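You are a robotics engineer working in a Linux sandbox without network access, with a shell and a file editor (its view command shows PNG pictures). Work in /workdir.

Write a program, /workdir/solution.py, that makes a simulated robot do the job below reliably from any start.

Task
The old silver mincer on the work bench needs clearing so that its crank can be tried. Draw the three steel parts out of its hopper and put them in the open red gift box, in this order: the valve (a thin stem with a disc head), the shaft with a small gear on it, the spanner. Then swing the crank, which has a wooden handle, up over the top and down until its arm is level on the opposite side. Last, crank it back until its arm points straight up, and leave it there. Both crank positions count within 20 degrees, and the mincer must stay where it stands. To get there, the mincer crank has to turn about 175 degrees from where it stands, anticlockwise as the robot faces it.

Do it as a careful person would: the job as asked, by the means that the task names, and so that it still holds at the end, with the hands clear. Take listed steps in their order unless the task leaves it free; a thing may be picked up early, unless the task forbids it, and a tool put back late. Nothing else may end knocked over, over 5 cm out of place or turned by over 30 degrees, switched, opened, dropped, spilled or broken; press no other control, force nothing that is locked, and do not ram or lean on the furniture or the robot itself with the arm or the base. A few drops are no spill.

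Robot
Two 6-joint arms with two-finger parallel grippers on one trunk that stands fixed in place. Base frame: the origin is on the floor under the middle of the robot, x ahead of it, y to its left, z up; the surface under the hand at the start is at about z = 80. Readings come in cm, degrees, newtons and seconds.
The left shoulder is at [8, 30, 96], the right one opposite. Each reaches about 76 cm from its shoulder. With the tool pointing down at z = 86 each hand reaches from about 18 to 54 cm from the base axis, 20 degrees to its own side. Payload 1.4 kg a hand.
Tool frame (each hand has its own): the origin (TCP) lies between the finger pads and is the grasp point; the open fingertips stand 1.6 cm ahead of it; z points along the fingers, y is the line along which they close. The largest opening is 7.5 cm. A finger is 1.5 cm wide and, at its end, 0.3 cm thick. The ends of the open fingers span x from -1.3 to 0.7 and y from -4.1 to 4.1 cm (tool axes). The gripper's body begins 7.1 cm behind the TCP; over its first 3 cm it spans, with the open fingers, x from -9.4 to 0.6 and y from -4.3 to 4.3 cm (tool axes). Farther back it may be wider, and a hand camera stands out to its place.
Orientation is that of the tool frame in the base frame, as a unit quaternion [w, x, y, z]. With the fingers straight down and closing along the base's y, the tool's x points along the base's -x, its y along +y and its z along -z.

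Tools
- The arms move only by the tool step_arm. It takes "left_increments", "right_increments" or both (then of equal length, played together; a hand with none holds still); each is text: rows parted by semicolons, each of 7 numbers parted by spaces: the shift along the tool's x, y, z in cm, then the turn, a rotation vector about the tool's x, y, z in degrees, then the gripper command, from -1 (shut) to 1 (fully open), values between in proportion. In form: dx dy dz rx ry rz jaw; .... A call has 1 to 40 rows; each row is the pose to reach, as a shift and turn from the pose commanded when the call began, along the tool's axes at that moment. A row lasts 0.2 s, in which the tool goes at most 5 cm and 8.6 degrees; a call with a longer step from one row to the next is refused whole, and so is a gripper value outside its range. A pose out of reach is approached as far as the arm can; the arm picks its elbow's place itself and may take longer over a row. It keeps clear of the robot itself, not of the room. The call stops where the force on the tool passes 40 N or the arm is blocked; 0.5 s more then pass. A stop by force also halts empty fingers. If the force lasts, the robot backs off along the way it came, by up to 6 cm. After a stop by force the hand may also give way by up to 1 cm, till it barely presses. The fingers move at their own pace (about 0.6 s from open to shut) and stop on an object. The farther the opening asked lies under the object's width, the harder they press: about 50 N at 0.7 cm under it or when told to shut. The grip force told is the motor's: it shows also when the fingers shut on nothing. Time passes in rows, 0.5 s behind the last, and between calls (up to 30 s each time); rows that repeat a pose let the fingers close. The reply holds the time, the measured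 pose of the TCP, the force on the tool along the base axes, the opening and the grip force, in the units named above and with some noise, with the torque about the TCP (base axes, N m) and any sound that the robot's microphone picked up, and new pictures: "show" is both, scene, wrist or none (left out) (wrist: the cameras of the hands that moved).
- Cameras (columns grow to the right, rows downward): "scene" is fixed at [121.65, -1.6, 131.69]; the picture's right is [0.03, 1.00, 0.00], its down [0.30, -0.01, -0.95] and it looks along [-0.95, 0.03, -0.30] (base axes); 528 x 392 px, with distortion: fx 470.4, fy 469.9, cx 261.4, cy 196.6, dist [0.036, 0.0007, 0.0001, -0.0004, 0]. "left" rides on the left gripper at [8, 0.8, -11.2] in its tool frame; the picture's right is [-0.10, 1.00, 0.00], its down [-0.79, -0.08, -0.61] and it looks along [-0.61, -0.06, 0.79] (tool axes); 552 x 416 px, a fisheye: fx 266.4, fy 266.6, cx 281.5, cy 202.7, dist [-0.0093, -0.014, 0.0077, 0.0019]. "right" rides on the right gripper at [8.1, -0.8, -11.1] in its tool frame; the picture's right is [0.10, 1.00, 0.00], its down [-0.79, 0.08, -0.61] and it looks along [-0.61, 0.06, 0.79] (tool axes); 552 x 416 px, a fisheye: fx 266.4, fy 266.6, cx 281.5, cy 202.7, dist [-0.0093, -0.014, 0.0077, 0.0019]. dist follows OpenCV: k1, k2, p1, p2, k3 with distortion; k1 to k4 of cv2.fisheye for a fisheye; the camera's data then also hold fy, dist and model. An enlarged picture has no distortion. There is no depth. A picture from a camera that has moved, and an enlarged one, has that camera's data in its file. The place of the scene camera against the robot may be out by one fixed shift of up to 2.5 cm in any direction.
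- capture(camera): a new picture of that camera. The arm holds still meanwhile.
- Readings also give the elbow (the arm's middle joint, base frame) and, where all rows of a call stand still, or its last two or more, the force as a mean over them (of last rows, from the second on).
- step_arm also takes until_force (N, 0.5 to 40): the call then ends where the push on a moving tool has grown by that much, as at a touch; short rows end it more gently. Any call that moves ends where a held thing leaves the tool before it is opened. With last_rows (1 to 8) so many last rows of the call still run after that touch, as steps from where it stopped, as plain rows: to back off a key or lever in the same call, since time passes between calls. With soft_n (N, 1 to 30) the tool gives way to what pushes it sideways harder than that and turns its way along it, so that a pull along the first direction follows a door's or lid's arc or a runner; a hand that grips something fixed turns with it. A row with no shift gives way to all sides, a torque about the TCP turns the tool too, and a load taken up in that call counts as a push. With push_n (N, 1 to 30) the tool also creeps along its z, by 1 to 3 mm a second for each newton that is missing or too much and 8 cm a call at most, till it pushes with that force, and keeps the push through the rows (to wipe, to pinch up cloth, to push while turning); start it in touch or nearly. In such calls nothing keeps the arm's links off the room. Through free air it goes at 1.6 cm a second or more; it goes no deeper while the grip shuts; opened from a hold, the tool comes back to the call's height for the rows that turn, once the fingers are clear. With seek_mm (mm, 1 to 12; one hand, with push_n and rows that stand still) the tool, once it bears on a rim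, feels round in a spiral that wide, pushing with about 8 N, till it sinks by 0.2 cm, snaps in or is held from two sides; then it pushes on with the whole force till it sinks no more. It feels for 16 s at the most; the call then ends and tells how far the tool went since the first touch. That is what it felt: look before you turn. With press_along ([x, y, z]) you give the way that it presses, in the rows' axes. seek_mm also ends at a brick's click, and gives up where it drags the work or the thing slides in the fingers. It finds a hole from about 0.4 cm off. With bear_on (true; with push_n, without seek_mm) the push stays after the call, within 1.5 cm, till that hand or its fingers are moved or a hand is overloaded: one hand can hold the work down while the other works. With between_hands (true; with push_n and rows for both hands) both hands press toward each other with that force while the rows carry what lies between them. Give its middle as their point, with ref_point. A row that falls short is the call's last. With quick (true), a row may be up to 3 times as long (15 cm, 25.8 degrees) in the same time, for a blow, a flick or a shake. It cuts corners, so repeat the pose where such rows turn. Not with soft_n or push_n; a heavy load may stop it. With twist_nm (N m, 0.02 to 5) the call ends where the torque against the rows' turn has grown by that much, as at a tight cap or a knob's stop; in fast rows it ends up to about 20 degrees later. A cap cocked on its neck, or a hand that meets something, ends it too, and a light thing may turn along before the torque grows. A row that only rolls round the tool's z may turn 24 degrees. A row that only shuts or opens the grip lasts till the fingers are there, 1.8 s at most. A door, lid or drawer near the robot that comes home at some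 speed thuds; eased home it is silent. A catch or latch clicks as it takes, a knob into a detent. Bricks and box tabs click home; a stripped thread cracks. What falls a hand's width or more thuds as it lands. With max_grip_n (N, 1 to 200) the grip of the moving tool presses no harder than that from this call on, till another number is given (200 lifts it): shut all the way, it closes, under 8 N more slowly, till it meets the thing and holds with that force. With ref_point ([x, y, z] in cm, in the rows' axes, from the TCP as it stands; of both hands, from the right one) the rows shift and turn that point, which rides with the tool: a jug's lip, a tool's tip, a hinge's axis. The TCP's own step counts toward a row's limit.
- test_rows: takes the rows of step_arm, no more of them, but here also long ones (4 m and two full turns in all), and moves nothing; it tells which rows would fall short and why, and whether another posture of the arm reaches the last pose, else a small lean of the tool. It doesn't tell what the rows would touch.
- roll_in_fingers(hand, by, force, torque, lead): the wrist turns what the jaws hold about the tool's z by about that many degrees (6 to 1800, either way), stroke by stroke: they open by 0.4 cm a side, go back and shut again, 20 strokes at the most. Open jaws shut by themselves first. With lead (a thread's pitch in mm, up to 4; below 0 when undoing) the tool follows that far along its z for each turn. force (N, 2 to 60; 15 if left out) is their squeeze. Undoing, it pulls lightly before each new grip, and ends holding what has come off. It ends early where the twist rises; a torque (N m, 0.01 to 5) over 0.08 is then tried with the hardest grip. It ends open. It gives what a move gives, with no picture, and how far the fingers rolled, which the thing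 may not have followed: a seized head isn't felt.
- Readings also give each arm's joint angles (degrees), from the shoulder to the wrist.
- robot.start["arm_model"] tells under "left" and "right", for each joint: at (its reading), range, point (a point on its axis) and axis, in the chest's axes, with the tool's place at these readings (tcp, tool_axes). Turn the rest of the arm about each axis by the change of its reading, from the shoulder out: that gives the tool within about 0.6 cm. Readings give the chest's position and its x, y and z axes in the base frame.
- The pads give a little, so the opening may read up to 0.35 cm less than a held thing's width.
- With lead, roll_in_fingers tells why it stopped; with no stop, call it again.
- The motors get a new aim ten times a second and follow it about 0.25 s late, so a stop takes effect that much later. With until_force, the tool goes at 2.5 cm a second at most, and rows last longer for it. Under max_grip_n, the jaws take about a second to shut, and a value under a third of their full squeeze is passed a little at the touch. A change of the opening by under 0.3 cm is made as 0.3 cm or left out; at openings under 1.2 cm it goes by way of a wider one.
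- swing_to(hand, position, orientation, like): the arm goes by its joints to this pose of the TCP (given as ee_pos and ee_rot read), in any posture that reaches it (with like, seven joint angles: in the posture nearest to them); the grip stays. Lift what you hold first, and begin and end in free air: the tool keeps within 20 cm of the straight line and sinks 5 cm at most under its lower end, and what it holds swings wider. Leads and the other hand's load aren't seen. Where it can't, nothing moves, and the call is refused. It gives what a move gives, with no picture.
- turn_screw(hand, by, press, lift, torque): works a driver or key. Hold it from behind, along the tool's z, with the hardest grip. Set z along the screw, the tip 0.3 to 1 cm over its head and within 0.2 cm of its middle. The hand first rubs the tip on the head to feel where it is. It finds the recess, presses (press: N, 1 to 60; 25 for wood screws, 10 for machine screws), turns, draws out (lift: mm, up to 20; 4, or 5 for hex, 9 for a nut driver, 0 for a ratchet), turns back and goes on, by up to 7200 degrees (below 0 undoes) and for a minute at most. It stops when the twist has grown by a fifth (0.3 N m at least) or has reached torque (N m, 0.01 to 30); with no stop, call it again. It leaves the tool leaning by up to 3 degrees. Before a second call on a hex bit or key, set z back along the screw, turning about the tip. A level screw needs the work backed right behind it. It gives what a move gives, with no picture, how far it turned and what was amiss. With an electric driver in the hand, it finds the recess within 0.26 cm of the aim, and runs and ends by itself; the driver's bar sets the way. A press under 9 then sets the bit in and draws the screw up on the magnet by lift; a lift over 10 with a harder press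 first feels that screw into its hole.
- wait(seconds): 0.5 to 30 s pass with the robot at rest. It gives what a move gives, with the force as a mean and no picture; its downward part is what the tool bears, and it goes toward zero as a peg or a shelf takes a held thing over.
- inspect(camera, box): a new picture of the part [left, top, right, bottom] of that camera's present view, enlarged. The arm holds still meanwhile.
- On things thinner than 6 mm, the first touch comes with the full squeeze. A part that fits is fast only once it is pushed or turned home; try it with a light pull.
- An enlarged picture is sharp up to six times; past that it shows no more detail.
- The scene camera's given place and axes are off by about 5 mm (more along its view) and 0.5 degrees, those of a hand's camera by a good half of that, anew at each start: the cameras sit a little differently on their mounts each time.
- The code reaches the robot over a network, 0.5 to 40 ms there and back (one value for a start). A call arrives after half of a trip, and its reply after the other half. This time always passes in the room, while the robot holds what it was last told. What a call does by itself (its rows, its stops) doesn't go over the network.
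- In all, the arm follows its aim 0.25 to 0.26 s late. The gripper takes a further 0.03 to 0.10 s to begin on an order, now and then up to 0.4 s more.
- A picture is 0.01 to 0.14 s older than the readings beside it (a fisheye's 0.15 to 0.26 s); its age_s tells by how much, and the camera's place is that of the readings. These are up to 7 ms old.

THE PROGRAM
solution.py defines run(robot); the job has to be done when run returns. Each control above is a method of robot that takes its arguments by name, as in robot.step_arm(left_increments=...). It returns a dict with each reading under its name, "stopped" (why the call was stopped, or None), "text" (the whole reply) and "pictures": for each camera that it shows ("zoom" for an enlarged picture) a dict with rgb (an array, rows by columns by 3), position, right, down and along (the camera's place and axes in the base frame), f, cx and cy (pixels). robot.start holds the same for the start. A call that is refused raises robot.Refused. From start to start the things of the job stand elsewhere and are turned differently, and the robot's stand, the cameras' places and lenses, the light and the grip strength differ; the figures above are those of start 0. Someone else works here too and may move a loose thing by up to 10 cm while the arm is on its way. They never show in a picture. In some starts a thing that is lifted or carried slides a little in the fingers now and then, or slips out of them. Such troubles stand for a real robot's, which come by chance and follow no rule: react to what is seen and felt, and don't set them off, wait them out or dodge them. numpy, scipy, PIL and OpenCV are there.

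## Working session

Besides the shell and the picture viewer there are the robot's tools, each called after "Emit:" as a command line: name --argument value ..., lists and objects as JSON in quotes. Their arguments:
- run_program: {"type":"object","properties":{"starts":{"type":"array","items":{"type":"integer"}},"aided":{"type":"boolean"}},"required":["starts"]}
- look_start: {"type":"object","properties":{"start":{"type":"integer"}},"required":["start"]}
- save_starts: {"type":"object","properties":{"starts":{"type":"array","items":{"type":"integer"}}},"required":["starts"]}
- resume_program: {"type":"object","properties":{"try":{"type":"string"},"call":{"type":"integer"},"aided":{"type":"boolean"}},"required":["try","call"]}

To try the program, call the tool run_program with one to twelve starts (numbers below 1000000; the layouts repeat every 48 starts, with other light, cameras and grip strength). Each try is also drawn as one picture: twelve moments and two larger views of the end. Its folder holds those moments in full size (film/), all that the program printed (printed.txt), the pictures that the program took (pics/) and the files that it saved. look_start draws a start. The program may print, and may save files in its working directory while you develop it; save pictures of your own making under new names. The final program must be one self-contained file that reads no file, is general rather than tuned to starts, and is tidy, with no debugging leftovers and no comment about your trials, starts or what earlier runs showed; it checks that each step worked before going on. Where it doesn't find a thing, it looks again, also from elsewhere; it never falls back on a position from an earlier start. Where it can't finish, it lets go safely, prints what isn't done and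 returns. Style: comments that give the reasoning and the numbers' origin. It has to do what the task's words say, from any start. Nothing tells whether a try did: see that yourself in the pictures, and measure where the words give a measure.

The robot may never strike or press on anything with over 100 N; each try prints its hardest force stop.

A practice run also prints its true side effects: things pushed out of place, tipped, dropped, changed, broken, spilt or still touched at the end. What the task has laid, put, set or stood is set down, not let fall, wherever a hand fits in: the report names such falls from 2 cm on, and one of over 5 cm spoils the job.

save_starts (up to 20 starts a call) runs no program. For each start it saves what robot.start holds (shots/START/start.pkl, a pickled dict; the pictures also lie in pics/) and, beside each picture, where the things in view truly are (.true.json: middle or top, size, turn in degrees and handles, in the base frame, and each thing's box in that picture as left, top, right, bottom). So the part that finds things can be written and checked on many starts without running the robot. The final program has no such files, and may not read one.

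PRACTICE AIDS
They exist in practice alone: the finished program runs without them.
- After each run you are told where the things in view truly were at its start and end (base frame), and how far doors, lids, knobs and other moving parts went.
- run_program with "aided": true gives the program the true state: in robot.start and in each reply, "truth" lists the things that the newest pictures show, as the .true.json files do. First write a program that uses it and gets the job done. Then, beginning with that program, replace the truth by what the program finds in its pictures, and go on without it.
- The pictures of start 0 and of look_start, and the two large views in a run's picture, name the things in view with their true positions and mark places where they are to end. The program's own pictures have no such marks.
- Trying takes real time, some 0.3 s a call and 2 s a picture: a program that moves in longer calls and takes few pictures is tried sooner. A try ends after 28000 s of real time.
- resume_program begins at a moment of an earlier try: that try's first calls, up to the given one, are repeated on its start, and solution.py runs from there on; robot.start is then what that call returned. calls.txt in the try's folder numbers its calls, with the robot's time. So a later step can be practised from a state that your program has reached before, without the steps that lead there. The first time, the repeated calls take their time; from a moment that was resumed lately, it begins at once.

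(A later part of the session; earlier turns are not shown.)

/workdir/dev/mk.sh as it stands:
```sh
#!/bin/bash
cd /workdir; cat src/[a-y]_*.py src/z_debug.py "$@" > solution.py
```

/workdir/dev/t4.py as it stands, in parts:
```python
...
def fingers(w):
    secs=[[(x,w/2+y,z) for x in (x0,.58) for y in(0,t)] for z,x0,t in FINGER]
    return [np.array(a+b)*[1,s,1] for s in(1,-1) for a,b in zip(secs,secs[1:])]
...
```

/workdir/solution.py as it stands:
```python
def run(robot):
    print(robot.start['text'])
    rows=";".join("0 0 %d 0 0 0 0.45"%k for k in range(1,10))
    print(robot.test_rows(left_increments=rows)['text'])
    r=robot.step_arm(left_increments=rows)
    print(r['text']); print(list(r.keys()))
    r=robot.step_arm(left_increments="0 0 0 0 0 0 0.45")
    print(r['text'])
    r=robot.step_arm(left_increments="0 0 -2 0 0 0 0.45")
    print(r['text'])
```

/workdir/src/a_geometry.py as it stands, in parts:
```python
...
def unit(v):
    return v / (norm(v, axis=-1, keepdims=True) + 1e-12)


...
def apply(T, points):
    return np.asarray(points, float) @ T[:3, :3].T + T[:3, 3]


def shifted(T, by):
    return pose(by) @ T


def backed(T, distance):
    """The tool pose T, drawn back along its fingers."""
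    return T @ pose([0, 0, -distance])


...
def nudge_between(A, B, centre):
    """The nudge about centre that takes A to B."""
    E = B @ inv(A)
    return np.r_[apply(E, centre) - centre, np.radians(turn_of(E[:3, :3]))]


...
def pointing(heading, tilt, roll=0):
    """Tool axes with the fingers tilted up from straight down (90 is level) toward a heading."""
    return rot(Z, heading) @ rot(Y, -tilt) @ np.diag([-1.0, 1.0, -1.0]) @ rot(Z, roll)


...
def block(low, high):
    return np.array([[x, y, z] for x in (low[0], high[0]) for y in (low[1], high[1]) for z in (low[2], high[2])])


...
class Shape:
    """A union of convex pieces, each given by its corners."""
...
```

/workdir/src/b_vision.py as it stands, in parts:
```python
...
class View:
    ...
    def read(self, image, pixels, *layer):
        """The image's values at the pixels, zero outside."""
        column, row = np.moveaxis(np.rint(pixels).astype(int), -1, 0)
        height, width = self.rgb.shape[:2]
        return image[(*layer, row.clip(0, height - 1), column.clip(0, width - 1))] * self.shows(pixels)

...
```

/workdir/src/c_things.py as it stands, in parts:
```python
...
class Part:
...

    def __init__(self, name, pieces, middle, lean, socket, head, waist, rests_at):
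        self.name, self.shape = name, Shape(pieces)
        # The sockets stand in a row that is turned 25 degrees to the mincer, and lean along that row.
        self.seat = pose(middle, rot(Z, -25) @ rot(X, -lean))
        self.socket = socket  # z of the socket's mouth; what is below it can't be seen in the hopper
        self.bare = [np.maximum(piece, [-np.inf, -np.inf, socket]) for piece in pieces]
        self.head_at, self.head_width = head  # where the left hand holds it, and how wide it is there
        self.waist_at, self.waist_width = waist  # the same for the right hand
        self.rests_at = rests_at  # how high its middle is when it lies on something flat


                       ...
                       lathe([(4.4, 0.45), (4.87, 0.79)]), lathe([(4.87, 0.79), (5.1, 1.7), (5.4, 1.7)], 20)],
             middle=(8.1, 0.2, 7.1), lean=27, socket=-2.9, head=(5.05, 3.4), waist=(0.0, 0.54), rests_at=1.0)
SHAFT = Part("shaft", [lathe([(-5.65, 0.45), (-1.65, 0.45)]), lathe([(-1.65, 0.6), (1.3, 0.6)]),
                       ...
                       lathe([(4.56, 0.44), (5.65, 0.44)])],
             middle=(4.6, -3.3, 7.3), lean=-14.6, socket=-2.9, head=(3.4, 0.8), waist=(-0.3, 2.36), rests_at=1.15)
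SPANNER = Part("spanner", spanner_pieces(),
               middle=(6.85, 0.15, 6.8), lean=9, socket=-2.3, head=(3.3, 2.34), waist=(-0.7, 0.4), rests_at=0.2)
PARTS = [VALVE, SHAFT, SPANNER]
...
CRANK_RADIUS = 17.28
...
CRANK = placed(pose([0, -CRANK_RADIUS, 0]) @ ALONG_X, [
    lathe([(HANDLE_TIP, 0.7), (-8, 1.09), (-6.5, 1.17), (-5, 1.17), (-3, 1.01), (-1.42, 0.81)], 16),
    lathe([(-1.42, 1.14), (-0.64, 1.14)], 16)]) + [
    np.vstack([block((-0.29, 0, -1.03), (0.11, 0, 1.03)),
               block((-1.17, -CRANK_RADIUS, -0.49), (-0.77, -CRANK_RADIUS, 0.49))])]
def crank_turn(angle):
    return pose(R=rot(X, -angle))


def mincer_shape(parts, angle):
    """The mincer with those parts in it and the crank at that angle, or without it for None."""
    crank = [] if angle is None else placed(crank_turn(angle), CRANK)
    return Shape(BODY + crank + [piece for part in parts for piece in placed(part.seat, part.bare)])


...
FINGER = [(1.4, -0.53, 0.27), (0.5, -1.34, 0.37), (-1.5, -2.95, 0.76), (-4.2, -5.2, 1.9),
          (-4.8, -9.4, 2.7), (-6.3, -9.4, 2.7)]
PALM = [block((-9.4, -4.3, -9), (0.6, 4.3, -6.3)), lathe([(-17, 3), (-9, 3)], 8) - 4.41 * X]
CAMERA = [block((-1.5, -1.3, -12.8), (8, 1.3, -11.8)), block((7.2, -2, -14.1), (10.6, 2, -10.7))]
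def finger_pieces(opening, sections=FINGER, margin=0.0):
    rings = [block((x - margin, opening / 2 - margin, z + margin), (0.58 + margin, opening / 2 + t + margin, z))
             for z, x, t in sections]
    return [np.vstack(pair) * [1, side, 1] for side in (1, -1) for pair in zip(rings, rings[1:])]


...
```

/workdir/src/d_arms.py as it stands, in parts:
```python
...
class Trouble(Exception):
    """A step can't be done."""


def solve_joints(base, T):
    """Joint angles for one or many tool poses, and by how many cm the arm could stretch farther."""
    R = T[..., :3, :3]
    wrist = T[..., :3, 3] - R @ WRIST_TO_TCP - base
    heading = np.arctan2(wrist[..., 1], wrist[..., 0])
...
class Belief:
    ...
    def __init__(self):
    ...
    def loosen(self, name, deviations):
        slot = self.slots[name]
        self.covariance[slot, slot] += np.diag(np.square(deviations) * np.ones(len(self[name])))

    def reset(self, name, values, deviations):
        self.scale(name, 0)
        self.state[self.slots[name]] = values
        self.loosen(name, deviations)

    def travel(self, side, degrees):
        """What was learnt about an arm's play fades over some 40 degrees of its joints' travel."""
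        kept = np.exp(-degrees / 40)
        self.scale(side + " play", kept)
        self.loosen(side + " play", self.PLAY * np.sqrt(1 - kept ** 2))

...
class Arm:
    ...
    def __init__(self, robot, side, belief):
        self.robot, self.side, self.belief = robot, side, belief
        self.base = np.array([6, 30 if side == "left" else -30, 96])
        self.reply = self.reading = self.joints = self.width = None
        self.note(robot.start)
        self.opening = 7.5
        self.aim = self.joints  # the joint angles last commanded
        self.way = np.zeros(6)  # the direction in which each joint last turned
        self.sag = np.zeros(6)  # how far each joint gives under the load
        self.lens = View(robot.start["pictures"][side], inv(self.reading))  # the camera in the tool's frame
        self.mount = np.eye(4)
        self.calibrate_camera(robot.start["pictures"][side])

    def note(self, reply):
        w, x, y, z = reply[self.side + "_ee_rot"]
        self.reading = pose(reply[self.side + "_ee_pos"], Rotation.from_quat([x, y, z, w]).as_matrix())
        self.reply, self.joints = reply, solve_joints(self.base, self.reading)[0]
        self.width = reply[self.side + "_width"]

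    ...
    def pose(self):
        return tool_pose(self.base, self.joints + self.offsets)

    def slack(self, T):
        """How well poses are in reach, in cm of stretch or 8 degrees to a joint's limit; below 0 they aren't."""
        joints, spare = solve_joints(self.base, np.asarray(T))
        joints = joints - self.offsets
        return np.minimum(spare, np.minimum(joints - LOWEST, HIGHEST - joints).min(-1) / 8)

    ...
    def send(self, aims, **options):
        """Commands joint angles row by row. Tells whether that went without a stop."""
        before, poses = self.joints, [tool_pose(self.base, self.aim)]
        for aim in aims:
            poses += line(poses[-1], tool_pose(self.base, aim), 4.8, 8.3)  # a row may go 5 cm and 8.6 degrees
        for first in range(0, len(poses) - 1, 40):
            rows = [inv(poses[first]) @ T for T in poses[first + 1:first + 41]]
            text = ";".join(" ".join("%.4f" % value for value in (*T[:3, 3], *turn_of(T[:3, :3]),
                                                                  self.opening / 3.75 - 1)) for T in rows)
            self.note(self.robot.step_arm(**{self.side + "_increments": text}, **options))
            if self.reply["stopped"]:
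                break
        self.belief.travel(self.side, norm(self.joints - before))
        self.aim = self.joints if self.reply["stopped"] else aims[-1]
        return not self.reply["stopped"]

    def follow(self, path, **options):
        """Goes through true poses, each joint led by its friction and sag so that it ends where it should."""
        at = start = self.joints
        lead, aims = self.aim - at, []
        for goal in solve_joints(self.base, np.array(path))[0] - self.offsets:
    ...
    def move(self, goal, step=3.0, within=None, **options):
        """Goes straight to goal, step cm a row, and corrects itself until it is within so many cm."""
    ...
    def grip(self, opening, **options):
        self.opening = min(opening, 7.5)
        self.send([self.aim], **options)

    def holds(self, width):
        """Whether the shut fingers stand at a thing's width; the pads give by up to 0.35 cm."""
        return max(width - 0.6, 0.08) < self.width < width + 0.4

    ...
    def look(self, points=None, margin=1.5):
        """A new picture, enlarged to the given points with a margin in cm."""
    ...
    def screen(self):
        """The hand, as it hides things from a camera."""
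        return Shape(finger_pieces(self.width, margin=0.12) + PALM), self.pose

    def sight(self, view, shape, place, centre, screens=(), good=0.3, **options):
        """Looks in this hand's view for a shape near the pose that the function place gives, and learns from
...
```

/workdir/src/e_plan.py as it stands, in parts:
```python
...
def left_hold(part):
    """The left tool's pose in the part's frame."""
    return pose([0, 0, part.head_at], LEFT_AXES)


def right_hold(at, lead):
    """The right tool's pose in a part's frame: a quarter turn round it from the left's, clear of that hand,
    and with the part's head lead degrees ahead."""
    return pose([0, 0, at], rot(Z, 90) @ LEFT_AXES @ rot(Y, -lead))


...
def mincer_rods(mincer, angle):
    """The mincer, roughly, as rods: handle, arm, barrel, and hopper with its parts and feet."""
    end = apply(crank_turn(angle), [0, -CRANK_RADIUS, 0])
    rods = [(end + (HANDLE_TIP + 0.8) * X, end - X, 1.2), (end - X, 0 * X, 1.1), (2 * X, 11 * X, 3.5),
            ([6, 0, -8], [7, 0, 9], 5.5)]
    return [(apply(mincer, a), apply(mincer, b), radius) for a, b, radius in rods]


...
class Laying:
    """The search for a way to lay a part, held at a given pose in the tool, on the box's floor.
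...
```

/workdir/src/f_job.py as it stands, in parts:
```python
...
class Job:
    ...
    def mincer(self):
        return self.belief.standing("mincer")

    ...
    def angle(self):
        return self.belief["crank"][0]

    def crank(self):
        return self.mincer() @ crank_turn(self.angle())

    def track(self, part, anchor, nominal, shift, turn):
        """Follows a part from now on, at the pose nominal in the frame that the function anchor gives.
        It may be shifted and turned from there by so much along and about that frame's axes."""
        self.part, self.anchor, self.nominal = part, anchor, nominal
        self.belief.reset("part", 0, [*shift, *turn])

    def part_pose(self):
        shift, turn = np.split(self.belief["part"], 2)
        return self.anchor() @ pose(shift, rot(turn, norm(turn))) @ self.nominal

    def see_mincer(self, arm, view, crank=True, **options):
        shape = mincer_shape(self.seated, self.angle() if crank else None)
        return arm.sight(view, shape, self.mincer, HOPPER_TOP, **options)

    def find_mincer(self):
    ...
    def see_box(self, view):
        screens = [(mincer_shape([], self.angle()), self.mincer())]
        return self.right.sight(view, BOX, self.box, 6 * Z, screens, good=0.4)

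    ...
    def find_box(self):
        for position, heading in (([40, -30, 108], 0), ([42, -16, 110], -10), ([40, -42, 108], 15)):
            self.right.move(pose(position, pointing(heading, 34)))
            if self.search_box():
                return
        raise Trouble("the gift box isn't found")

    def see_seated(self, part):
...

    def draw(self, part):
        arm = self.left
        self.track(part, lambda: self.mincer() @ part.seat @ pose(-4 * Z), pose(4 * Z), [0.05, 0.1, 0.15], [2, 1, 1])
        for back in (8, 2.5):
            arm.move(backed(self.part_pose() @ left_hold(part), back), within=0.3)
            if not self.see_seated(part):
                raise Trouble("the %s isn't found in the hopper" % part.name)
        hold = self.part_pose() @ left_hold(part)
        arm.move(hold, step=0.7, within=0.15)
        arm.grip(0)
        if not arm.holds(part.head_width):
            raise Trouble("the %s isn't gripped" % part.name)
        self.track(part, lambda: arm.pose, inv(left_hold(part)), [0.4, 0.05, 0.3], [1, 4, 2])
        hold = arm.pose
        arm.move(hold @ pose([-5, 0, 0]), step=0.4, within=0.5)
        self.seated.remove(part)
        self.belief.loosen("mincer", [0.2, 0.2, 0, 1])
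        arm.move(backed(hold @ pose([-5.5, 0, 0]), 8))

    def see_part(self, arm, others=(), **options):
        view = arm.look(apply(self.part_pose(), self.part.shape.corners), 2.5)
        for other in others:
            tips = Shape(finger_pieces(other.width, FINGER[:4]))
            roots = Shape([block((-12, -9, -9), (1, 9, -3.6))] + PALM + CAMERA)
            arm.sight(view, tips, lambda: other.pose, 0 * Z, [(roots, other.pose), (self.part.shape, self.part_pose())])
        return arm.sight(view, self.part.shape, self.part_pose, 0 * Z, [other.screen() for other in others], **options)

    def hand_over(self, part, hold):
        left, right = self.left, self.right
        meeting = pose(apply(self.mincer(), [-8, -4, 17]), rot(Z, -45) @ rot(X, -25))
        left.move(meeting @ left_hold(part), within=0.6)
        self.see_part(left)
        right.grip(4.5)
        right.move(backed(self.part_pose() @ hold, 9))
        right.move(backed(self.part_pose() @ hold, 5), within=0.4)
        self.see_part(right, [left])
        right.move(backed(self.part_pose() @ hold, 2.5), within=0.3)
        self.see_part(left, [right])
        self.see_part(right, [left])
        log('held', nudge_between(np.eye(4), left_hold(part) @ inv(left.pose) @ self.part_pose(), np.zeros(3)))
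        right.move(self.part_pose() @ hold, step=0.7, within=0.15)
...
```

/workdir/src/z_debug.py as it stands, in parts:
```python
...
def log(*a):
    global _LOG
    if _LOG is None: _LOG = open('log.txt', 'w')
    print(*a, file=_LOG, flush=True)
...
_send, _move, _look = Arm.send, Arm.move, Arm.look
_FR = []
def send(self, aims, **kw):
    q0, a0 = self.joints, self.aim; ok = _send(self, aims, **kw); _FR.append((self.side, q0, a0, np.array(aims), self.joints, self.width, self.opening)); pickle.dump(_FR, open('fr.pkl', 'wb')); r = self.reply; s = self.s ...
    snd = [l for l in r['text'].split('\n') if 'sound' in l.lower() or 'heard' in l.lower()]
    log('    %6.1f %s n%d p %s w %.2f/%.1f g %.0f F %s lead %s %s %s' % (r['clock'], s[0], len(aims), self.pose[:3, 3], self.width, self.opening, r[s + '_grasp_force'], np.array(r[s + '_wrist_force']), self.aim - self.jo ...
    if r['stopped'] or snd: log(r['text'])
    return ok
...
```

```bash
cd /workdir && python - <<'E'
s=open('src/d_arms.py').read()
s=s.replace('''    """A step can't be done."""

''','''    """A step can't be done."""


class Slipped(Trouble):
    """The part has left the fingers."""

''')
s=s.replace('''            self.note(self.robot.step_arm(**{self.side + "_increments": text}, **options))
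            if self.reply["stopped"]:
                break
        self.belief.travel(self.side, norm(self.joints - before))
        self.aim = self.joints if self.reply["stopped"] else aims[-1]
        return not self.reply["stopped"]
''','''            self.note(self.robot.step_arm(**{self.side + "_increments": text}, **options))
            stopped = self.reply["stopped"] or "out of reach" in self.reply["text"]
            if stopped:
                break
        self.belief.travel(self.side, norm(self.joints - before))
        self.aim = self.joints if stopped else aims[-1]
        if self.laden and self.width < 0.1:
            self.laden = False
            raise Slipped("the part has slipped out of the %s hand" % self.side)
        return not stopped
''')
s=s.replace('''        self.opening = 7.5
        self.aim =''','''        self.opening, self.laden = 7.5, False
        self.aim =''')
s=s.replace('''        self.opening = min(opening, 7.5)
''','''        self.opening, self.laden = min(opening, 7.5), False
''')
open('src/d_arms.py','w').write(s)

s=open('src/f_job.py').read()
a=s.index('    def draw(self, part):')
s=s[:a]+'''    def draw(self, part):
        arm = self.left
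        self.track(part, lambda: self.mincer() @ part.seat @ pose(-4 * Z), pose(4 * Z), [0.05, 0.1, 0.15], [2, 1, 1])
        for back in (8, 2.5):
            arm.move(backed(self.part_pose() @ left_hold(part), back), within=0.3)
            if not self.see_seated(part):
                raise Trouble("the %s isn't found in the hopper" % part.name)
        hold = self.part_pose() @ left_hold(part)
        arm.move(hold, step=0.7, within=0.15)
        arm.grip(0)
        if not arm.holds(part.head_width):
            raise Trouble("the %s isn't gripped" % part.name)
        arm.laden = True
        self.track(part, lambda: arm.pose, inv(left_hold(part)), [0.4, 0.05, 0.3], [1, 4, 2])
        hold = arm.pose
        arm.move(hold @ pose([-5, 0, 0]), step=0.4, within=0.5)
        self.seated.remove(part)
        self.belief.loosen("mincer", [0.2, 0.2, 0, 1])
        arm.move(backed(hold @ pose([-5.5, 0, 0]), 8))

    def see_part(self, arm, others=(), **options):
        view = arm.look(apply(self.part_pose(), self.part.shape.corners), 2.5)
        for other in others:
            tips = Shape(finger_pieces(other.width, FINGER[:4]))
            roots = Shape([block((-12, -9, -9), (1, 9, -3.6))] + PALM + CAMERA)
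            arm.sight(view, tips, lambda: other.pose, 0 * Z, [(roots, other.pose), (self.part.shape, self.part_pose())])
        return arm.sight(view, self.part.shape, self.part_pose, 0 * Z, [other.screen() for other in others], **options)

    def laying(self, part, held, width):
        return Laying(self.right, part, held, width + 1.0, self.box(), self.laid.values(),
                      mincer_rods(self.mincer(), self.angle())).best()

    def choose_hold(self, part):
        best, worth = None, -np.inf
        for at, lead, width in ((part.waist_at, 26, part.waist_width), (-4.2, 55, part.tail_width)):
            path, merit = self.laying(part, inv(right_hold(at, lead)), width)
            log('hold', at, merit)
            if path and merit > worth:
                best, worth = (at, lead, width), merit
            if worth > 0.45:
                break
        if best is None:
            raise Trouble("there is no way into the box for the " + part.name)
        return best

    def hand_over(self, part, at, lead, width):
        left, right = self.left, self.right
        hold = right_hold(at, lead)
        meeting = pose(apply(self.mincer(), [-8, -4, 17]), rot(Z, -45) @ rot(X, -lead)) @ pose(-at * Z)
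        left.move(meeting @ left_hold(part), within=0.6)
        self.see_part(left)
        right.grip(4.5)
        right.move(backed(self.part_pose() @ hold, 9))
        right.move(backed(self.part_pose() @ hold, 5), within=0.4)
        self.see_part(right, [left])
        right.move(backed(self.part_pose() @ hold, 2.5), within=0.3)
        self.see_part(left, [right])
        self.see_part(right, [left])
        log('held', nudge_between(np.eye(4), left_hold(part) @ inv(left.pose) @ self.part_pose(), np.zeros(3)))
        right.move(self.part_pose() @ hold, step=0.7, within=0.15)
        right.grip(0)
        if not right.holds(width):
            raise Trouble("the right hand has missed the " + part.name)
        right.laden = True
        left.grip(part.head_width + 2.5)
        self.track(part, lambda: right.pose, inv(hold), [0.3, 0.05, 0.3], [1, 3, 1])
        left.move(backed(left.pose, 6), step=1.5)
        left.grip(7.5)
        self.see_part(right)
        self.see_part(left, [right])
        log('held', nudge_between(np.eye(4), hold @ inv(right.pose) @ self.part_pose(), np.zeros(3)))
        left.move(shifted(left.pose, [-2, 10, 2]))

    def check_box(self):
        """Someone may have moved the box. Tells whether it is about where it was."""
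        self.belief.loosen("box", [1.2, 1.2, 0, 5])
        return self.see_box(self.right.look())

    def lay(self, part):
        arm = self.right
        for _ in range(4):
            box = self.box()
            path, merit = self.laying(part, inv(arm.pose) @ self.part_pose(), arm.width + 0.2)
            log('plan', merit)
            if not path:
                raise Trouble("there is no way into the box for the " + part.name)
            back = unit((path[0][:3, 3] - arm.base) * [1, 1, 0])
            over = shifted(path[0], 2 * Z - 4 * back)
            arm.move(shifted(over, 5 * Z - 3 * back))
            arm.move(over, within=0.6)
            if not self.check_box():
                log('BOX MOVED')
                self.find_box()
                continue
            self.see_part(arm)
            if norm(self.box()[:3, 3] - box[:3, 3]) < 1.2:
                break
        path = [inv(box) @ T for T in path]
        for i, T in enumerate(path):
            arm.move(self.box() @ T, step=0.8 if i else 2, within=0.25)
            if i == 3:
                self.check_box()
                self.see_part(arm)
        self.laid[part] = inv(self.box()) @ self.part_pose()
        log('release', self.laid[part][:3, 3], self.laid[part][:3, 2])
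        arm.grip(arm.width + 1.2)
        arm.follow([self.box() @ T for T in path[::-1]])
        arm.look()
        arm.move(over)
        arm.grip(7.5)
        self.check_box()
        arm.move(shifted(over, 6 * Z - 5 * back))

    def see_crank(self, arm, body=True):
        view = arm.look()
        if body:
            self.see_mincer(arm, view, crank=False)
        return arm.sight(view, Shape(CRANK), self.crank, [-3, -12, 0], [(mincer_shape([], None), self.mincer())])

    def swing(self, arm, hold, to):
        start = self.angle()
        angles = np.linspace(start, to, 2 + int(abs(to - start) / 3))[1:]
        arm.follow([self.mincer() @ hold(a) for a in angles])
        self.belief.reset("crank", to, 3)

    def turn_crank(self):
        left, right = self.left, self.right

        def pinch(angle):
            return crank_turn(angle) @ pose([-5.5, -CRANK_RADIUS, 0], rot(X, 22) @ pointing(0, 48))

        def cage(angle):
            T = crank_turn(angle) @ pose([-6.2, -CRANK_RADIUS + 1.0, 0], rot(X, 90) @ pointing(0, 90))
            return pose(T[:3, 3], rot(Y, 17 * np.clip(angle / 90 - 1, 0, 1)) @ T[:3, :3])

        change = max(range(30, 56, 5), key=lambda a: min(right.slack(backed(self.mincer() @ pinch(a), 5)),
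                                                         left.slack(self.mincer() @ cage(a - 4))))
        left.move(self.mincer() @ pose([-17, 12, 14], pointing(-30, 50)))
        right.grip(5.5)
        right.move(backed(self.mincer() @ pinch(self.angle()), 12))
        self.see_crank(right)
        right.move(backed(self.mincer() @ pinch(self.angle()), 4), within=0.3)
        self.see_crank(right, False)
        right.move(self.mincer() @ pinch(self.angle()), step=1, within=0.2)
        right.grip(0, max_grip_n=15)
        self.swing(right, pinch, change)
        right.grip(6)
        right.move(backed(right.pose, 5), step=1.5)
        self.see_crank(right, False)
        right.move(shifted(right.pose, [-7, -5, 2]))
        right.move(pose([36, -42, 108], pointing(-10, 45)))
        self.see_crank(left)
        log('angle', change, self.angle(), self.belief['mincer'])
        left.move(backed(self.mincer() @ cage(self.angle()), 9), within=0.4)
        self.see_crank(left, False)
        left.move(self.mincer() @ cage(self.angle()), step=1, within=0.3)
        self.see_crank(left, False)
        left.grip(4.2)
        for to in (90, 135, 183, 135, 87):
            self.swing(left, cage, to)
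            self.see_crank(left, False)
            log('angle', to, self.angle(), apply(inv(left.pose) @ self.crank(), [-5.5, -CRANK_RADIUS, 0]))
        left.grip(7.5)
        left.move(backed(left.pose, 9), step=1.5)
        left.move(self.mincer() @ pose([-17, 12, 14], pointing(-30, 50)))
        self.belief.loosen("mincer", [0.5, 0.5, 0, 2])
        self.see_crank(left)
        log('angle', self.angle(), self.belief['mincer'])
'''
open('src/f_job.py','w').write(s)

s=open('src/c_things.py').read()
s=s.replace("def __init__(self, name, pieces, middle, lean, socket, head, waist, rests_at):","def __init__(self, name, pieces, middle, lean, socket, head, waist, tail_width, rests_at):")
s=s.replace("        self.rests_at = rests_at","        self.tail_width = tail_width\n        self.rests_at = rests_at")
s=s.replace("waist=(0.0, 0.54), rests_at","waist=(0.0, 0.54), tail_width=0.54, rests_at").replace("waist=(-0.3, 2.36), rests_at","waist=(-0.3, 2.36), tail_width=0.9, rests_at").replace("waist=(-0.7, 0.4), rests_at","waist=(-0.7, 0.4), tail_width=0.4, rests_at")
open('src/c_things.py','w').write(s)

s=open('src/z_debug.py').read()
s=s.replace("""q0, a0 = self.joints, self.aim; ok = _send(self, aims, **kw); _FR.append((self.side, q0, a0, np.array(aims), self.joints, self.width, self.opening)); pickle.dump(_FR, open('fr.pkl', 'wb')); r = self.reply; s = self.side
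""","""try: ok = _send(self, aims, **kw)
    except Slipped: log('SLIPPED', self.pose[:3, 3], self.reply['text']); raise
    r = self.reply; s = self.side
""").replace("if r['stopped'] or snd: log(r['text'])","if not ok or snd: log('STOP', r['text'])")
open('src/z_debug.py','w').write(s)
E
cat > dev/r1.py <<'E'
def run(robot):
    job=Job(robot)
    try:
        for arm in (job.left,job.right): arm.move(shifted(arm.pose,[-2,0,12]))
        job.find_mincer(); job.find_box(); job.see_mincer(job.right,job.right.look())
        log(job.belief.state)
        for part in PARTS:
            hold=job.choose_hold(part)
            job.draw(part)
            job.hand_over(part,*hold)
            job.lay(part)
            log(job.belief.state)
        job.turn_crank()
    except Exception:
        log(traceback.format_exc()); print(traceback.format_exc()[-200:])
        robot.wait(seconds=1); robot.capture(camera='scene'); job.left.look(); job.right.look()
E
bash dev/mk.sh dev/r1.py; python -c "import ast;ast.parse(open('solution.py').read())"
```

```text
(no output)
```

Emit:
run_program --starts '[23,22,0,9]'

```text
start 23: the program ran to its end; ended at 304 s after 240 calls; force stops 0; side effects: none; picture: runs/013_start23/film.png
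truly, at the start (base frame, cm): engine valve middle [73.3, 5.3, 97.8], turned 65.0 degrees; gift box middle [58.1, -14.7, 84.8], turned -71.0 degrees; pinion shaft middle [69.8, 1.8, 98.0], turned 65.0 degrees; old spanner middle [72.0, 5.2, 97.5], turned 65.0 degrees; mincer crank middle [62.6, -6.6, 91.9], turned to -56.8 degrees (shut 0.0, open 360.0); strap drawer middle [65.7, -30.0, 66.9], slid to 0.0 (shut 0.0, open 32.0); tag drawer middle [65.7, 20.5, 66.9], slid to 0.0 (shut 0.0, open 32.0); ribbon bracelet middle [77.5, 29.0, 81.1], turned -90.0 degrees; leather key fob middle [80.0, -25.9, 80.3], turned -90.0 degrees; mincer ornament middle [75.8, 4.9, 87.8], turned 90.0 degrees; care card middle [78.5, -12.2, 80.1], turned -90.0 degrees; sponge middle [80.0, 45.0, 81.6]
truly, at the end (base frame, cm): gift box middle [58.1, -14.7, 84.8], turned -71.0 degrees; old spanner middle [58.5, -18.9, 81.3], turned 28.0 degrees; mincer crank middle [62.1, 5.5, 102.4], turned to 28.0 degrees (shut 0.0, open 360.0); mincer ornament middle [75.3, 5.1, 87.8], turned 89.0 degrees; mincer ring nut middle [76.9, 5.2, 90.7], turned to 0.0 degrees (shut 0.0, open 120.0); ribbon bracelet middle [77.5, 29.0, 81.1], turned -90.0 degrees; tag drawer middle [65.7, 20.5, 66.9], slid to 0.0 (shut 0.0, open 32.0)
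truly, parts that move: mincer crank turns from 0 (shut) to 360 (open) degrees: -56.8 at the start, -62 to 118.1 on the way, 28 at the end; strap drawer slides from 0 (shut) to 320 (open) mm: 0 at the start, 0 to 0 on the way, 0 at the end; tag drawer slides from 0 (shut) to 320 (open) mm: 0 at the start, 0 to 0 on the way, 0 at the end; mincer ring nut turns from 0 (shut) to 120 (open) degrees: 0 at the start, 0 to 0 on the way, 0 at the end; brown fob key ring turns from -120 (shut) to 120 (open) degrees: -0.1 at the start, -0.1 to -0.1 on the way, -0.1 at the end; teal fob key ring turns from -120 (shut) to 120 (open) degrees: -0.1 at the start, -0.1 to -0.1 on the way, -0.1 at the end; brown fob rivet slides from 0 (shut) to 3 (open) mm: 0 at the start, 0 to 0 on the way, 0 at the end; cash box key turns from 0 (shut) to 90 (open) degrees: -0 at the start, -0 to -0 on the way, -0 at the end

start 22: the program ran to its end; ended at 234 s after 213 calls; force stops 0; side effects: spanner is still touched; picture: runs/013_start22/film.png
truly, at the start (base frame, cm): engine valve middle [73.3, 10.3, 97.8], turned 65.0 degrees; gift box middle [69.2, -24.9, 84.8], turned 168.0 degrees; pinion shaft middle [69.8, 6.8, 98.0], turned 65.0 degrees; old spanner middle [72.0, 10.2, 97.5], turned 65.0 degrees; mincer crank middle [62.6, -1.6, 91.9], turned to -56.8 degrees (shut 0.0, open 360.0); strap drawer middle [65.7, -25.0, 66.9], slid to 0.0 (shut 0.0, open 32.0); tag drawer middle [65.7, 25.5, 66.9], slid to 0.0 (shut 0.0, open 32.0); mincer ornament middle [75.8, 9.9, 87.8], turned 90.0 degrees; ribbon bracelet middle [77.5, 34.0, 81.1], turned -90.0 degrees; leather key fob middle [80.0, -20.9, 80.3], turned -90.0 degrees; mincer ring nut middle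 [77.3, 10.1, 90.7], turned to 0.0 degrees (shut 0.0, open 120.0)
truly, at the end (base frame, cm): engine valve middle [70.2, -20.8, 81.4], turned -80.0 degrees; gift box middle [69.1, -25.2, 84.8], turned 168.0 degrees; old spanner middle [70.4, -24.4, 84.1], turned 52.0 degrees; mincer crank middle [62.6, -1.6, 91.7], turned to -57.4 degrees (shut 0.0, open 360.0); leather key fob middle [80.0, -20.9, 80.3], turned -90.0 degrees; brown fob key ring middle [80.0, -16.8, 80.3], turned to -0.1 degrees (shut -120.0, open 120.0); leather key fob middle [86.5, -20.9, 80.3], turned -90.0 degrees; teal fob key ring middle [86.5, -16.8, 80.3], turned to -0.1 degrees (shut -120.0, open 120.0); ribbon bracelet middle [87.5, -30.0, 81.2], turned -90.0 degrees; care card middle [78.5, -7.2, 80.1], turned -90.0 degrees; ink pad middle [94.0, -10.0, 80.8], turned -90.0 degrees; felt dauber middle [99.0, -22.5, 82.5], turned -90.0 degrees; mincer ornament middle [75.8, 9.9, 87.8], turned 90.0 degrees; mincer ring nut middle [77.3, 10.1, 90.7], turned to 0.0 degrees (shut 0.0, open 120.0); press ram middle [101.0, -38.0, 95.6], slid to 0.0 (shut 0.0, open 3.0); leather strap middle [82.0, -58.0, 80.2], turned -90.0 degrees
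truly, parts that move: mincer crank turns from 0 (shut) to 360 (open) degrees: -56.8 at the start, -57.4 to -56.8 on the way, -57.4 at the end; strap drawer slides from 0 (shut) to 320 (open) mm: 0 at the start, 0 to 0 on the way, 0 at the end; tag drawer slides from 0 (shut) to 320 (open) mm: 0 at the start, 0 to 0 on the way, 0 at the end; mincer ring nut turns from 0 (shut) to 120 (open) degrees: 0 at the start, 0 to 0 on the way, 0 at the end; press ram slides from 0 (shut) to 30 (open) mm: 0 at the start, 0 to 0 on the way, 0 at the end; press lever turns from 0 (shut) to 63 (open) degrees: -0 at the start, -0 to -0 on the way, -0 at the end; brown fob key ring turns from -120 (shut) to 120 (open) degrees: -0.1 at the start, -0.1 to -0.1 on the way, -0.1 at the end; teal fob key ring turns from -120 (shut) to 120 (open) degrees: -0.1 at the start, -0.1 to -0.1 on the way, -0.1 at the end
n(goal, self.pose, goal[:3, 3])
  File "solution.py", line 623, in move
    raise Trouble("a pose is out of the %s arm's reach" % self.side)
<run_path>.Trouble: a pose is out of the right arm's reach

start 0: the program ran to its end; ended at 266 s after 224 calls; force stops 0; side effects: none; picture: runs/013_start0/film.png
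truly, at the start (base frame, cm): engine valve middle [63.3, 10.3, 97.8], turned 65.0 degrees; gift box middle [53.9, -15.6, 84.8], turned -53.0 degrees; pinion shaft middle [59.8, 6.8, 98.0], turned 65.0 degrees; old spanner middle [62.0, 10.2, 97.5], turned 65.0 degrees; mincer crank middle [52.6, -1.6, 91.9], turned to -56.8 degrees (shut 0.0, open 360.0); strap drawer middle [55.7, -25.0, 66.9], slid to 0.0 (shut 0.0, open 32.0); tag drawer middle [55.7, 25.5, 66.9], slid to 0.0 (shut 0.0, open 32.0); ribbon bracelet middle [67.5, 34.0, 81.1], turned -90.0 degrees; mincer ornament middle [65.8, 9.9, 87.8], turned 90.0 degrees; leather key fob middle [70.0, -20.9, 80.3], turned -90.0 degrees; brown fob key ring middle [70.0, -16.8, 80.3], turned to -0.1 degrees (shut -120.0, open 120.0); mincer ring nut middle [67.3, 10.1, 90.7], turned to 0.0 degrees (shut 0.0, open 120.0); sponge middle [70.0, 50.0, 81.6]; care card middle [68.5, -7.2, 80.1], turned -90.0 degrees; ribbon bracelet middle [77.5, -30.0, 81.2], turned -90.0 degrees; leather key fob middle [76.5, -20.9, 80.3], turned -90.0 degrees
truly, at the end (base frame, cm): engine valve middle [53.8, -15.6, 81.4], turned -31.0 degrees; gift box middle [53.9, -15.6, 84.8], turned -53.0 degrees; pinion shaft middle [54.5, -17.4, 81.6], turned -69.0 degrees; old spanner middle [52.5, -13.6, 80.6], turned -45.0 degrees; mincer crank middle [52.5, 10.3, 102.4], turned to 27.7 degrees (shut 0.0, open 360.0); mincer ornament middle [65.8, 9.9, 87.8], turned 89.0 degrees; mincer ring nut middle [67.3, 10.0, 90.7], turned to 0.0 degrees (shut 0.0, open 120.0); ribbon bracelet middle [67.5, 34.0, 81.1], turned -90.0 degrees; tag drawer middle [55.7, 25.5, 66.9], slid to 0.0 (shut 0.0, open 32.0); corded bracelet middle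 [70.0, -39.0, 80.8], turned -90.0 degrees; leather strap middle [66.5, -60.0, 80.2], turned -92.0 degrees
truly, parts that move: mincer crank turns from 0 (shut) to 360 (open) degrees: -56.8 at the start, -57.5 to 117.1 on the way, 27.7 at the end; strap drawer slides from 0 (shut) to 320 (open) mm: 0 at the start, 0 to 0 on the way, 0 at the end; tag drawer slides from 0 (shut) to 320 (open) mm: 0 at the start, 0 to 0 on the way, 0 at the end; brown fob key ring turns from -120 (shut) to 120 (open) degrees: -0.1 at the start, -0.1 to -0.1 on the way, -0.1 at the end; mincer ring nut turns from 0 (shut) to 120 (open) degrees: 0 at the start, 0 to 0 on the way, 0 at the end; brown fob rivet slides from 0 (shut) to 3 (open) mm: 0 at the start, 0 to 0 on the way, 0 at the end; teal fob rivet slides from 0 (shut) to 3 (open) mm: 0 at the start, 0 to 0 on the way, 0 at the end; teal fob key ring turns from -120 (shut) to 120 (open) degrees: -0.1 at the start, -0.1 to -0.1 on the way, -0.1 at the end

start 9: the program ran to its end; ended at 294 s after 244 calls; force stops 0; side effects: none; picture: runs/013_start9/film.png
truly, at the start (base frame, cm): engine valve middle [63.3, 0.3, 97.8], turned 65.0 degrees; gift box middle [54.7, -43.7, 84.8], turned 75.0 degrees; pinion shaft middle [59.8, -3.2, 98.0], turned 65.0 degrees; old spanner middle [62.0, 0.2, 97.5], turned 65.0 degrees; mincer crank middle [52.6, -11.6, 91.9], turned to -56.8 degrees (shut 0.0, open 360.0); strap drawer middle [55.7, -35.0, 66.9], slid to 0.0 (shut 0.0, open 32.0); ribbon bracelet middle [67.5, 24.0, 81.1], turned -90.0 degrees; tag drawer middle [55.7, 15.5, 66.9], slid to 0.0 (shut 0.0, open 32.0); leather key fob middle [70.0, -30.9, 80.3], turned -90.0 degrees; brown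 fob key ring middle [70.0, -26.8, 80.3], turned to -0.1 degrees (shut -120.0, open 120.0); care card middle [68.5, -17.2, 80.1], turned -90.0 degrees; sponge middle [70.0, 40.0, 81.6]; corded bracelet middle [70.0, -49.0, 80.8], turned -90.0 degrees; mincer ornament middle [65.8, -0.1, 87.8], turned 90.0 degrees; leather key fob middle [76.5, -30.9, 80.3], turned -90.0 degrees; ribbon bracelet middle [77.5, -40.0, 81.2], turned -90.0 degrees
truly, at the end (base frame, cm): engine valve middle [53.8, -44.4, 81.4], turned 58.0 degrees; gift box middle [54.0, -43.5, 84.8], turned 76.0 degrees; old spanner middle [54.7, -43.3, 82.0], turned -27.0 degrees; mincer crank middle [52.5, 0.8, 102.4], turned to 28.6 degrees (shut 0.0, open 360.0); mincer ornament middle [65.7, -0.3, 87.8], turned 87.0 degrees; mincer ring nut middle [67.2, -0.2, 90.7], turned to 0.0 degrees (shut 0.0, open 120.0); ribbon bracelet middle [67.5, 24.0, 81.1], turned -90.0 degrees; tag drawer middle [55.7, 15.5, 66.9], slid to 0.0 (shut 0.0, open 32.0); corded bracelet middle [70.0, -49.0, 80.8], turned -90.0 degrees; leather key fob middle [70.0, -30.9, 80.3], turned -90.0 degrees; strap drawer middle [55.7, -35.0, 66.9], slid to 0.0 (shut 0.0, open 32.0)
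truly, parts that move: mincer crank turns from 0 (shut) to 360 (open) degrees: -56.8 at the start, -57.4 to 116.5 on the way, 28.6 at the end; strap drawer slides from 0 (shut) to 320 (open) mm: 0 at the start, 0 to 0 on the way, 0 at the end; tag drawer slides from 0 (shut) to 320 (open) mm: 0 at the start, 0 to 0 on the way, 0 at the end; brown fob key ring turns from -120 (shut) to 120 (open) degrees: -0.1 at the start, -0.1 to -0.1 on the way, -0.1 at the end; mincer ring nut turns from 0 (shut) to 120 (open) degrees: 0 at the start, 0 to 0 on the way, 0 at the end; teal fob rivet slides from 0 (shut) to 3 (open) mm: 0 at the start, 0 to 0 on the way, 0 at the end; press ram slides from 0 (shut) to 30 (open) mm: 0 at the start, 0 to 0 on the way, 0 at the end; teal fob key ring turns from -120 (shut) to 120 (open) degrees: -0.1 at the start, -0.1 to -0.1 on the way, -0.1 at the end
```

```bash
cd /workdir && cat > dev/sm.py <<'E'
import sys,glob,re,collections
for pat in sys.argv[1:]:
  for run in sorted(glob.glob('/workdir/runs/%s*'%pat)):
    print('==',run.split('/')[-1]); q=collections.defaultdict(list); t=0
    for l in open(run+'/log.txt'):
        m=re.match(r'  fit (\d+) (\w+) q ([\d.]+) n (\d+).*chi ([\d.]+)',l)
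        if m:
            q[m[2]].append('%s%s'%(m[3][2:],'(#%s chi%.0f)'%(m[1],float(m[5])) if float(m[3])<.3 or float(m[5])>12 else ''))
            continue
        m=re.match(r'\s+([\d.]+) [lr] n',l)
        if m: t=m[1]; continue
        m=re.match(r'  move (\w+) (\w+) \[(.*?)\] err \[(.*?)\]',l)
        if m:
            if sum(float(x)**2 for x in m[4].split())>1.0: print('  ',t,l.strip()[:120])
            continue
        if re.match(r'(STOP|SLIP|BOX|plan|release|angle|held|hold|NOTE|.*Trouble|.*Error)',l): print('  ',t,l.strip()[:150])
    for k,v in q.items(): print('   ',k,' '.join(v))
E
python dev/sm.py 013
```

```text
== 013_start0
   11.3 hold 0.0 0.8708325352937014
   38.8 held [ 0.7   0.2   0.37  0.03 -0.17 -0.  ]
   46.8 held [ 0.   -0.39  0.09 -0.   -0.   -0.  ]
   49.7 plan 0.834784246934075
   69.0 release [-0.09 -0.24  2.76] [ 1.   -0.01  0.  ]
   76.2 hold -0.3 0.793458893993296
   101.2 held [ 0.15  0.03  0.54 -0.01 -0.07 -0.01]
   108.8 held [-0.01  0.25  0.44  0.03 -0.01 -0.01]
   111.8 plan 0.8002161780937432
   130.2 release [ 0.07 -2.24  3.49] [ 0.89 -0.45  0.05]
   137.2 hold -0.7 0.8401752726356321
   163.1 held [ 0.01  0.01  0.25 -0.   -0.07  0.02]
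   171.8 held [-0.03 -0.14 -0.02  0.   -0.02  0.03]
   174.7 plan 0.801075093557334
   199.3 release [0.23 2.16 2.68] [1.   0.02 0.04]
   228.4 angle 35 29.667952374712662 [55.95  9.39 90.6  -0.66]
   241.4 angle 90 83.27452529225516 [-1.17 -0.97  1.05]
   246.0 angle 135 130.62859042871963 [-0.69 -1.    0.64]
   250.6 angle 183 180.65372117093938 [-0.75 -0.78  0.78]
   254.8 angle 135 144.61002204891835 [-0.95  0.69  0.89]
   259.8 angle 87 89.95165427191361 [-0.75  0.92  0.51]
   265.7 angle 90.11180743859038 [56.11  9.63 90.65 -1.3 ]
    calibrate_camera 73 72
    find_mincer 33
    see_mincer 33 44 38 47 46 54 47 54 56 29(#112 chi0) 25(#119 chi0) 24(#136 chi0)
    see_box 62 57 59 55 56 51 55 55 56 56
    see_seated 55 52 46 44 51 57
    see_part 58 57 63 60(#24 chi14) 68 57 58 62 46 66 59 58 44 58 33(#55 chi34) 53(#57 chi28) 37 52 26(#61 chi17) 47 65(#65 chi22) 37(#66 chi18) 42 30 64 59 52 58(#90 chi24) 62 54(#93 chi16) 56 47 44 57 33 37
    see_crank 48 35 44 58 53 53 59 49 47 49 65 51
== 013_start22
   11.9 hold 0.0 0.6447412189317518
   37.8 held [ 0.82  0.02  0.47 -0.   -0.21  0.  ]
   46.5 held [-0.   -0.14 -0.05 -0.01 -0.    0.  ]
   49.5 plan 0.6398165674719404
   76.4 release [3.21 0.24 2.8 ] [-0.05 -0.99  0.1 ]
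   85.4 hold -0.3 0.5319116461225155
   112.7 held [ 0.85 -0.02  0.7  -0.02 -0.14  0.  ]
   120.7 held [-0.01  0.53  0.3   0.04  0.02 -0.01]
   123.6 plan 0.6168552367526368
   158.3 release [-0.02 -3.35  3.54] [ 0.95 -0.24  0.21]
   164.0 move right lay [ 67.42 -26.37 100.91] err [0.43 0.07 1.31] 2.2 slack 3.7
   167.9 hold -0.7 0.5176404066278286
   193.2 held [ 0.06  0.08  0.08  0.01 -0.05  0.03]
   202.5 held [-0.02 -0.08  0.1  -0.   -0.01  0.03]
   205.6 plan 0.4624795787224186
   231.9 raise Trouble("a pose is out of the %s arm's reach" % self.side)
   231.9 <run_path>.Trouble: a pose is out of the right arm's reach
    calibrate_camera 74 74
    find_mincer 32
    see_mincer 31 43 35 45 47 44 49 49 49
    see_box 62 64 51 56 57 53 57 58 71
    see_seated 50 54 47 44 48 52
    see_part 51 58 61 58 61 54(#27 chi18) 61 63 43 61 59 58 40 54 25(#55 chi16) 63 40 49 25(#61 chi17) 47 59 39(#66 chi16) 42 42 62 62 48 60 60 59 54 53 45 57 37 46
== 013_start23
   12.0 hold 0.0 -inf
   12.0 hold -4.2 0.41082095076333736
   29.7 move left draw [ 69.06  12.62 107.48] err [0.36 0.19 1.31] 2.5 slack 7.7
   39.7 held [-0.16 -0.01 -0.11 -0.   -0.1   0.  ]
   48.4 held [ 0.    0.16  0.03  0.03 -0.    0.  ]
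   51.2 plan 0.4400640306164645
   57.4 plan 0.43940193080921985
   82.5 release [-0.06 -2.55  5.11] [ 0.86  0.03 -0.51]
   89.8 hold -0.3 -inf
   89.8 hold -4.2 0.5428693884354662
   119.6 held [-0.06 -0.04  0.24 -0.01 -0.15  0.  ]
   131.2 held [-0.03 -0.07  0.14  0.01 -0.01 -0.  ]
   134.2 plan 0.5600457775252292
   162.7 release [0.44 0.6  4.67] [ 0.77  0.16 -0.62]
   170.5 hold -0.7 -inf
   170.5 hold -4.2 0.2546151989836849
   199.8 held [-0.07  0.01  0.06  0.   -0.1  -0.01]
   207.7 held [ 0.09 -0.2   0.02  0.03  0.02 -0.  ]
   210.6 plan 0.2618225125589424
   237.6 release [ 0.43 -3.73  4.37] [ 0.83 -0.12 -0.54]
   267.6 angle 30 25.819758896422186 [65.05  4.06 90.7  -1.78]
   280.3 angle 90 82.53970459523849 [-1.36 -1.02  1.02]
   284.8 angle 135 129.5114761128015 [-0.33 -0.94  0.46]
   289.4 angle 183 181.3777846588272 [-0.65 -0.74  0.75]
   293.5 angle 135 145.7988195233876 [-0.76  0.67  0.8 ]
   298.6 angle 87 89.80368540712686 [-0.8   0.95  0.41]
   304.4 angle 90.18499743815848 [65.13  4.26 90.71 -2.04]
    calibrate_camera 72 69
    find_mincer 32
    see_mincer 33 43 37 46 46 45 45 47 52 30 24(#123 chi0) 21(#140 chi1)
    see_box 59 61(#35 chi14) 62 62 59 58 61 57 56 60 59
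    see_seated 52 55 44 45 48 51
    see_part 61 52 56(#22 chi18) 50 61 59 61(#28 chi13) 56 46 66 52 53 51 41 32 23(#59 chi12) 55(#61 chi17) 41 30 12(#65 chi9) 31 46 49 25(#74 chi1) 28(#78 chi1) 62 48 51 57(#94 chi16) 60 46 59(#98 chi28) 40 55 57 43 38
    see_crank 56(#117 chi14) 48 49 58 45 51 58 56 45 48(#136 chi14) 63 52
== 013_start9
   11.6 hold 0.0 0.8962225747727386
   37.6 held [ 0.79 -0.01  0.31 -0.01 -0.22  0.  ]
   46.5 held [ 0.01 -0.3   0.12  0.03 -0.    0.  ]
   49.4 plan 0.8242737262528634
   55.0 plan 0.8176146087461382
   75.4 release [-0.56 -0.06  3.  ] [-0.01 -1.    0.01]
   83.2 hold -0.3 0.8214771233532533
   110.0 held [ 0.23  0.03  0.02  0.   -0.1  -0.01]
   118.2 held [ 0.02 -0.41  0.29  0.    0.   -0.01]
   121.2 plan 0.7069247901492741
   141.4 release [ 2.08 -0.11  3.94] [ 0.47 -0.88  0.04]
   149.5 hold -0.7 0.7927831813125008
   175.7 held [-0.11 -0.01 -0.06 -0.01 -0.05  0.04]
   182.8 held [-0.02  0.02  0.12 -0.   -0.01  0.04]
   185.8 plan 0.7927132521217173
   217.0 release [ 0.07 -0.91  2.6 ] [-1.   -0.   -0.02]
   218.8 STOP clock: 218.8
   223.2 move right lay [ 50.96 -41.14  99.52] err [-0.55  0.17 -4.46] 2.6 slack 1.6
   227.5 move right lay [ 46.11 -39.94 105.52] err [ 0.56  0.56 -3.61] 0.4 slack 0.4
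   234.3 move right turn_crank [ 40.8  -19.29 100.04] err [ 0.53  0.35 -4.06] 1.9 slack 6.3
   254.3 move right turn_crank [ 45.83 -10.42 105.54] err [-0.03  0.37 -1.37] 1.5 slack 4.3
   255.9 move right turn_crank [ 38.72 -15.18 106.38] err [-0.06  0.17 -1.95] 0.8 slack 4.5
   258.5 move right turn_crank [ 36. -42. 108.] err [-0.7   0.84 -1.76] 1.8 slack 5.1
   258.5 angle 50 44.02494075231883 [54.78  0.34 90.62  0.63]
   269.7 angle 90 83.40273323681575 [-1.18 -1.02  1.26]
   274.3 angle 135 130.46328313422185 [-0.98 -1.08  0.83]
   278.9 angle 183 179.86682095918985 [-0.71 -0.76  0.64]
   282.9 angle 135 144.70204730235463 [-1.23  0.67  0.77]
   288.1 angle 87 90.75902568469519 [-0.82  0.89  0.42]
   293.5 angle 91.09305007148983 [55.1   0.29 90.66 -2.2 ]
    calibrate_camera 75 72
    find_mincer 38
    see_mincer 38 46 39 47 46 49 48 51 54 33 23(#123 chi0) 25(#140 chi1)
    see_box 61 67 64 66 64 62 61 61 61 64 62
    see_seated 58 60 46 45 49 57
    see_part 63 50 68 57(#24 chi17) 64 53(#27 chi19) 64 66 55(#32 chi18) 65 64 61 59 46 59 36(#59 chi20) 55 36 49 36 46 46 61(#70 chi32) 36 41 61 62 54(#92 chi18) 64 62 60 57 53 50 59 44 51
    see_crank 47 40 39 66 50 57 53 49 47 49 55 56
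```

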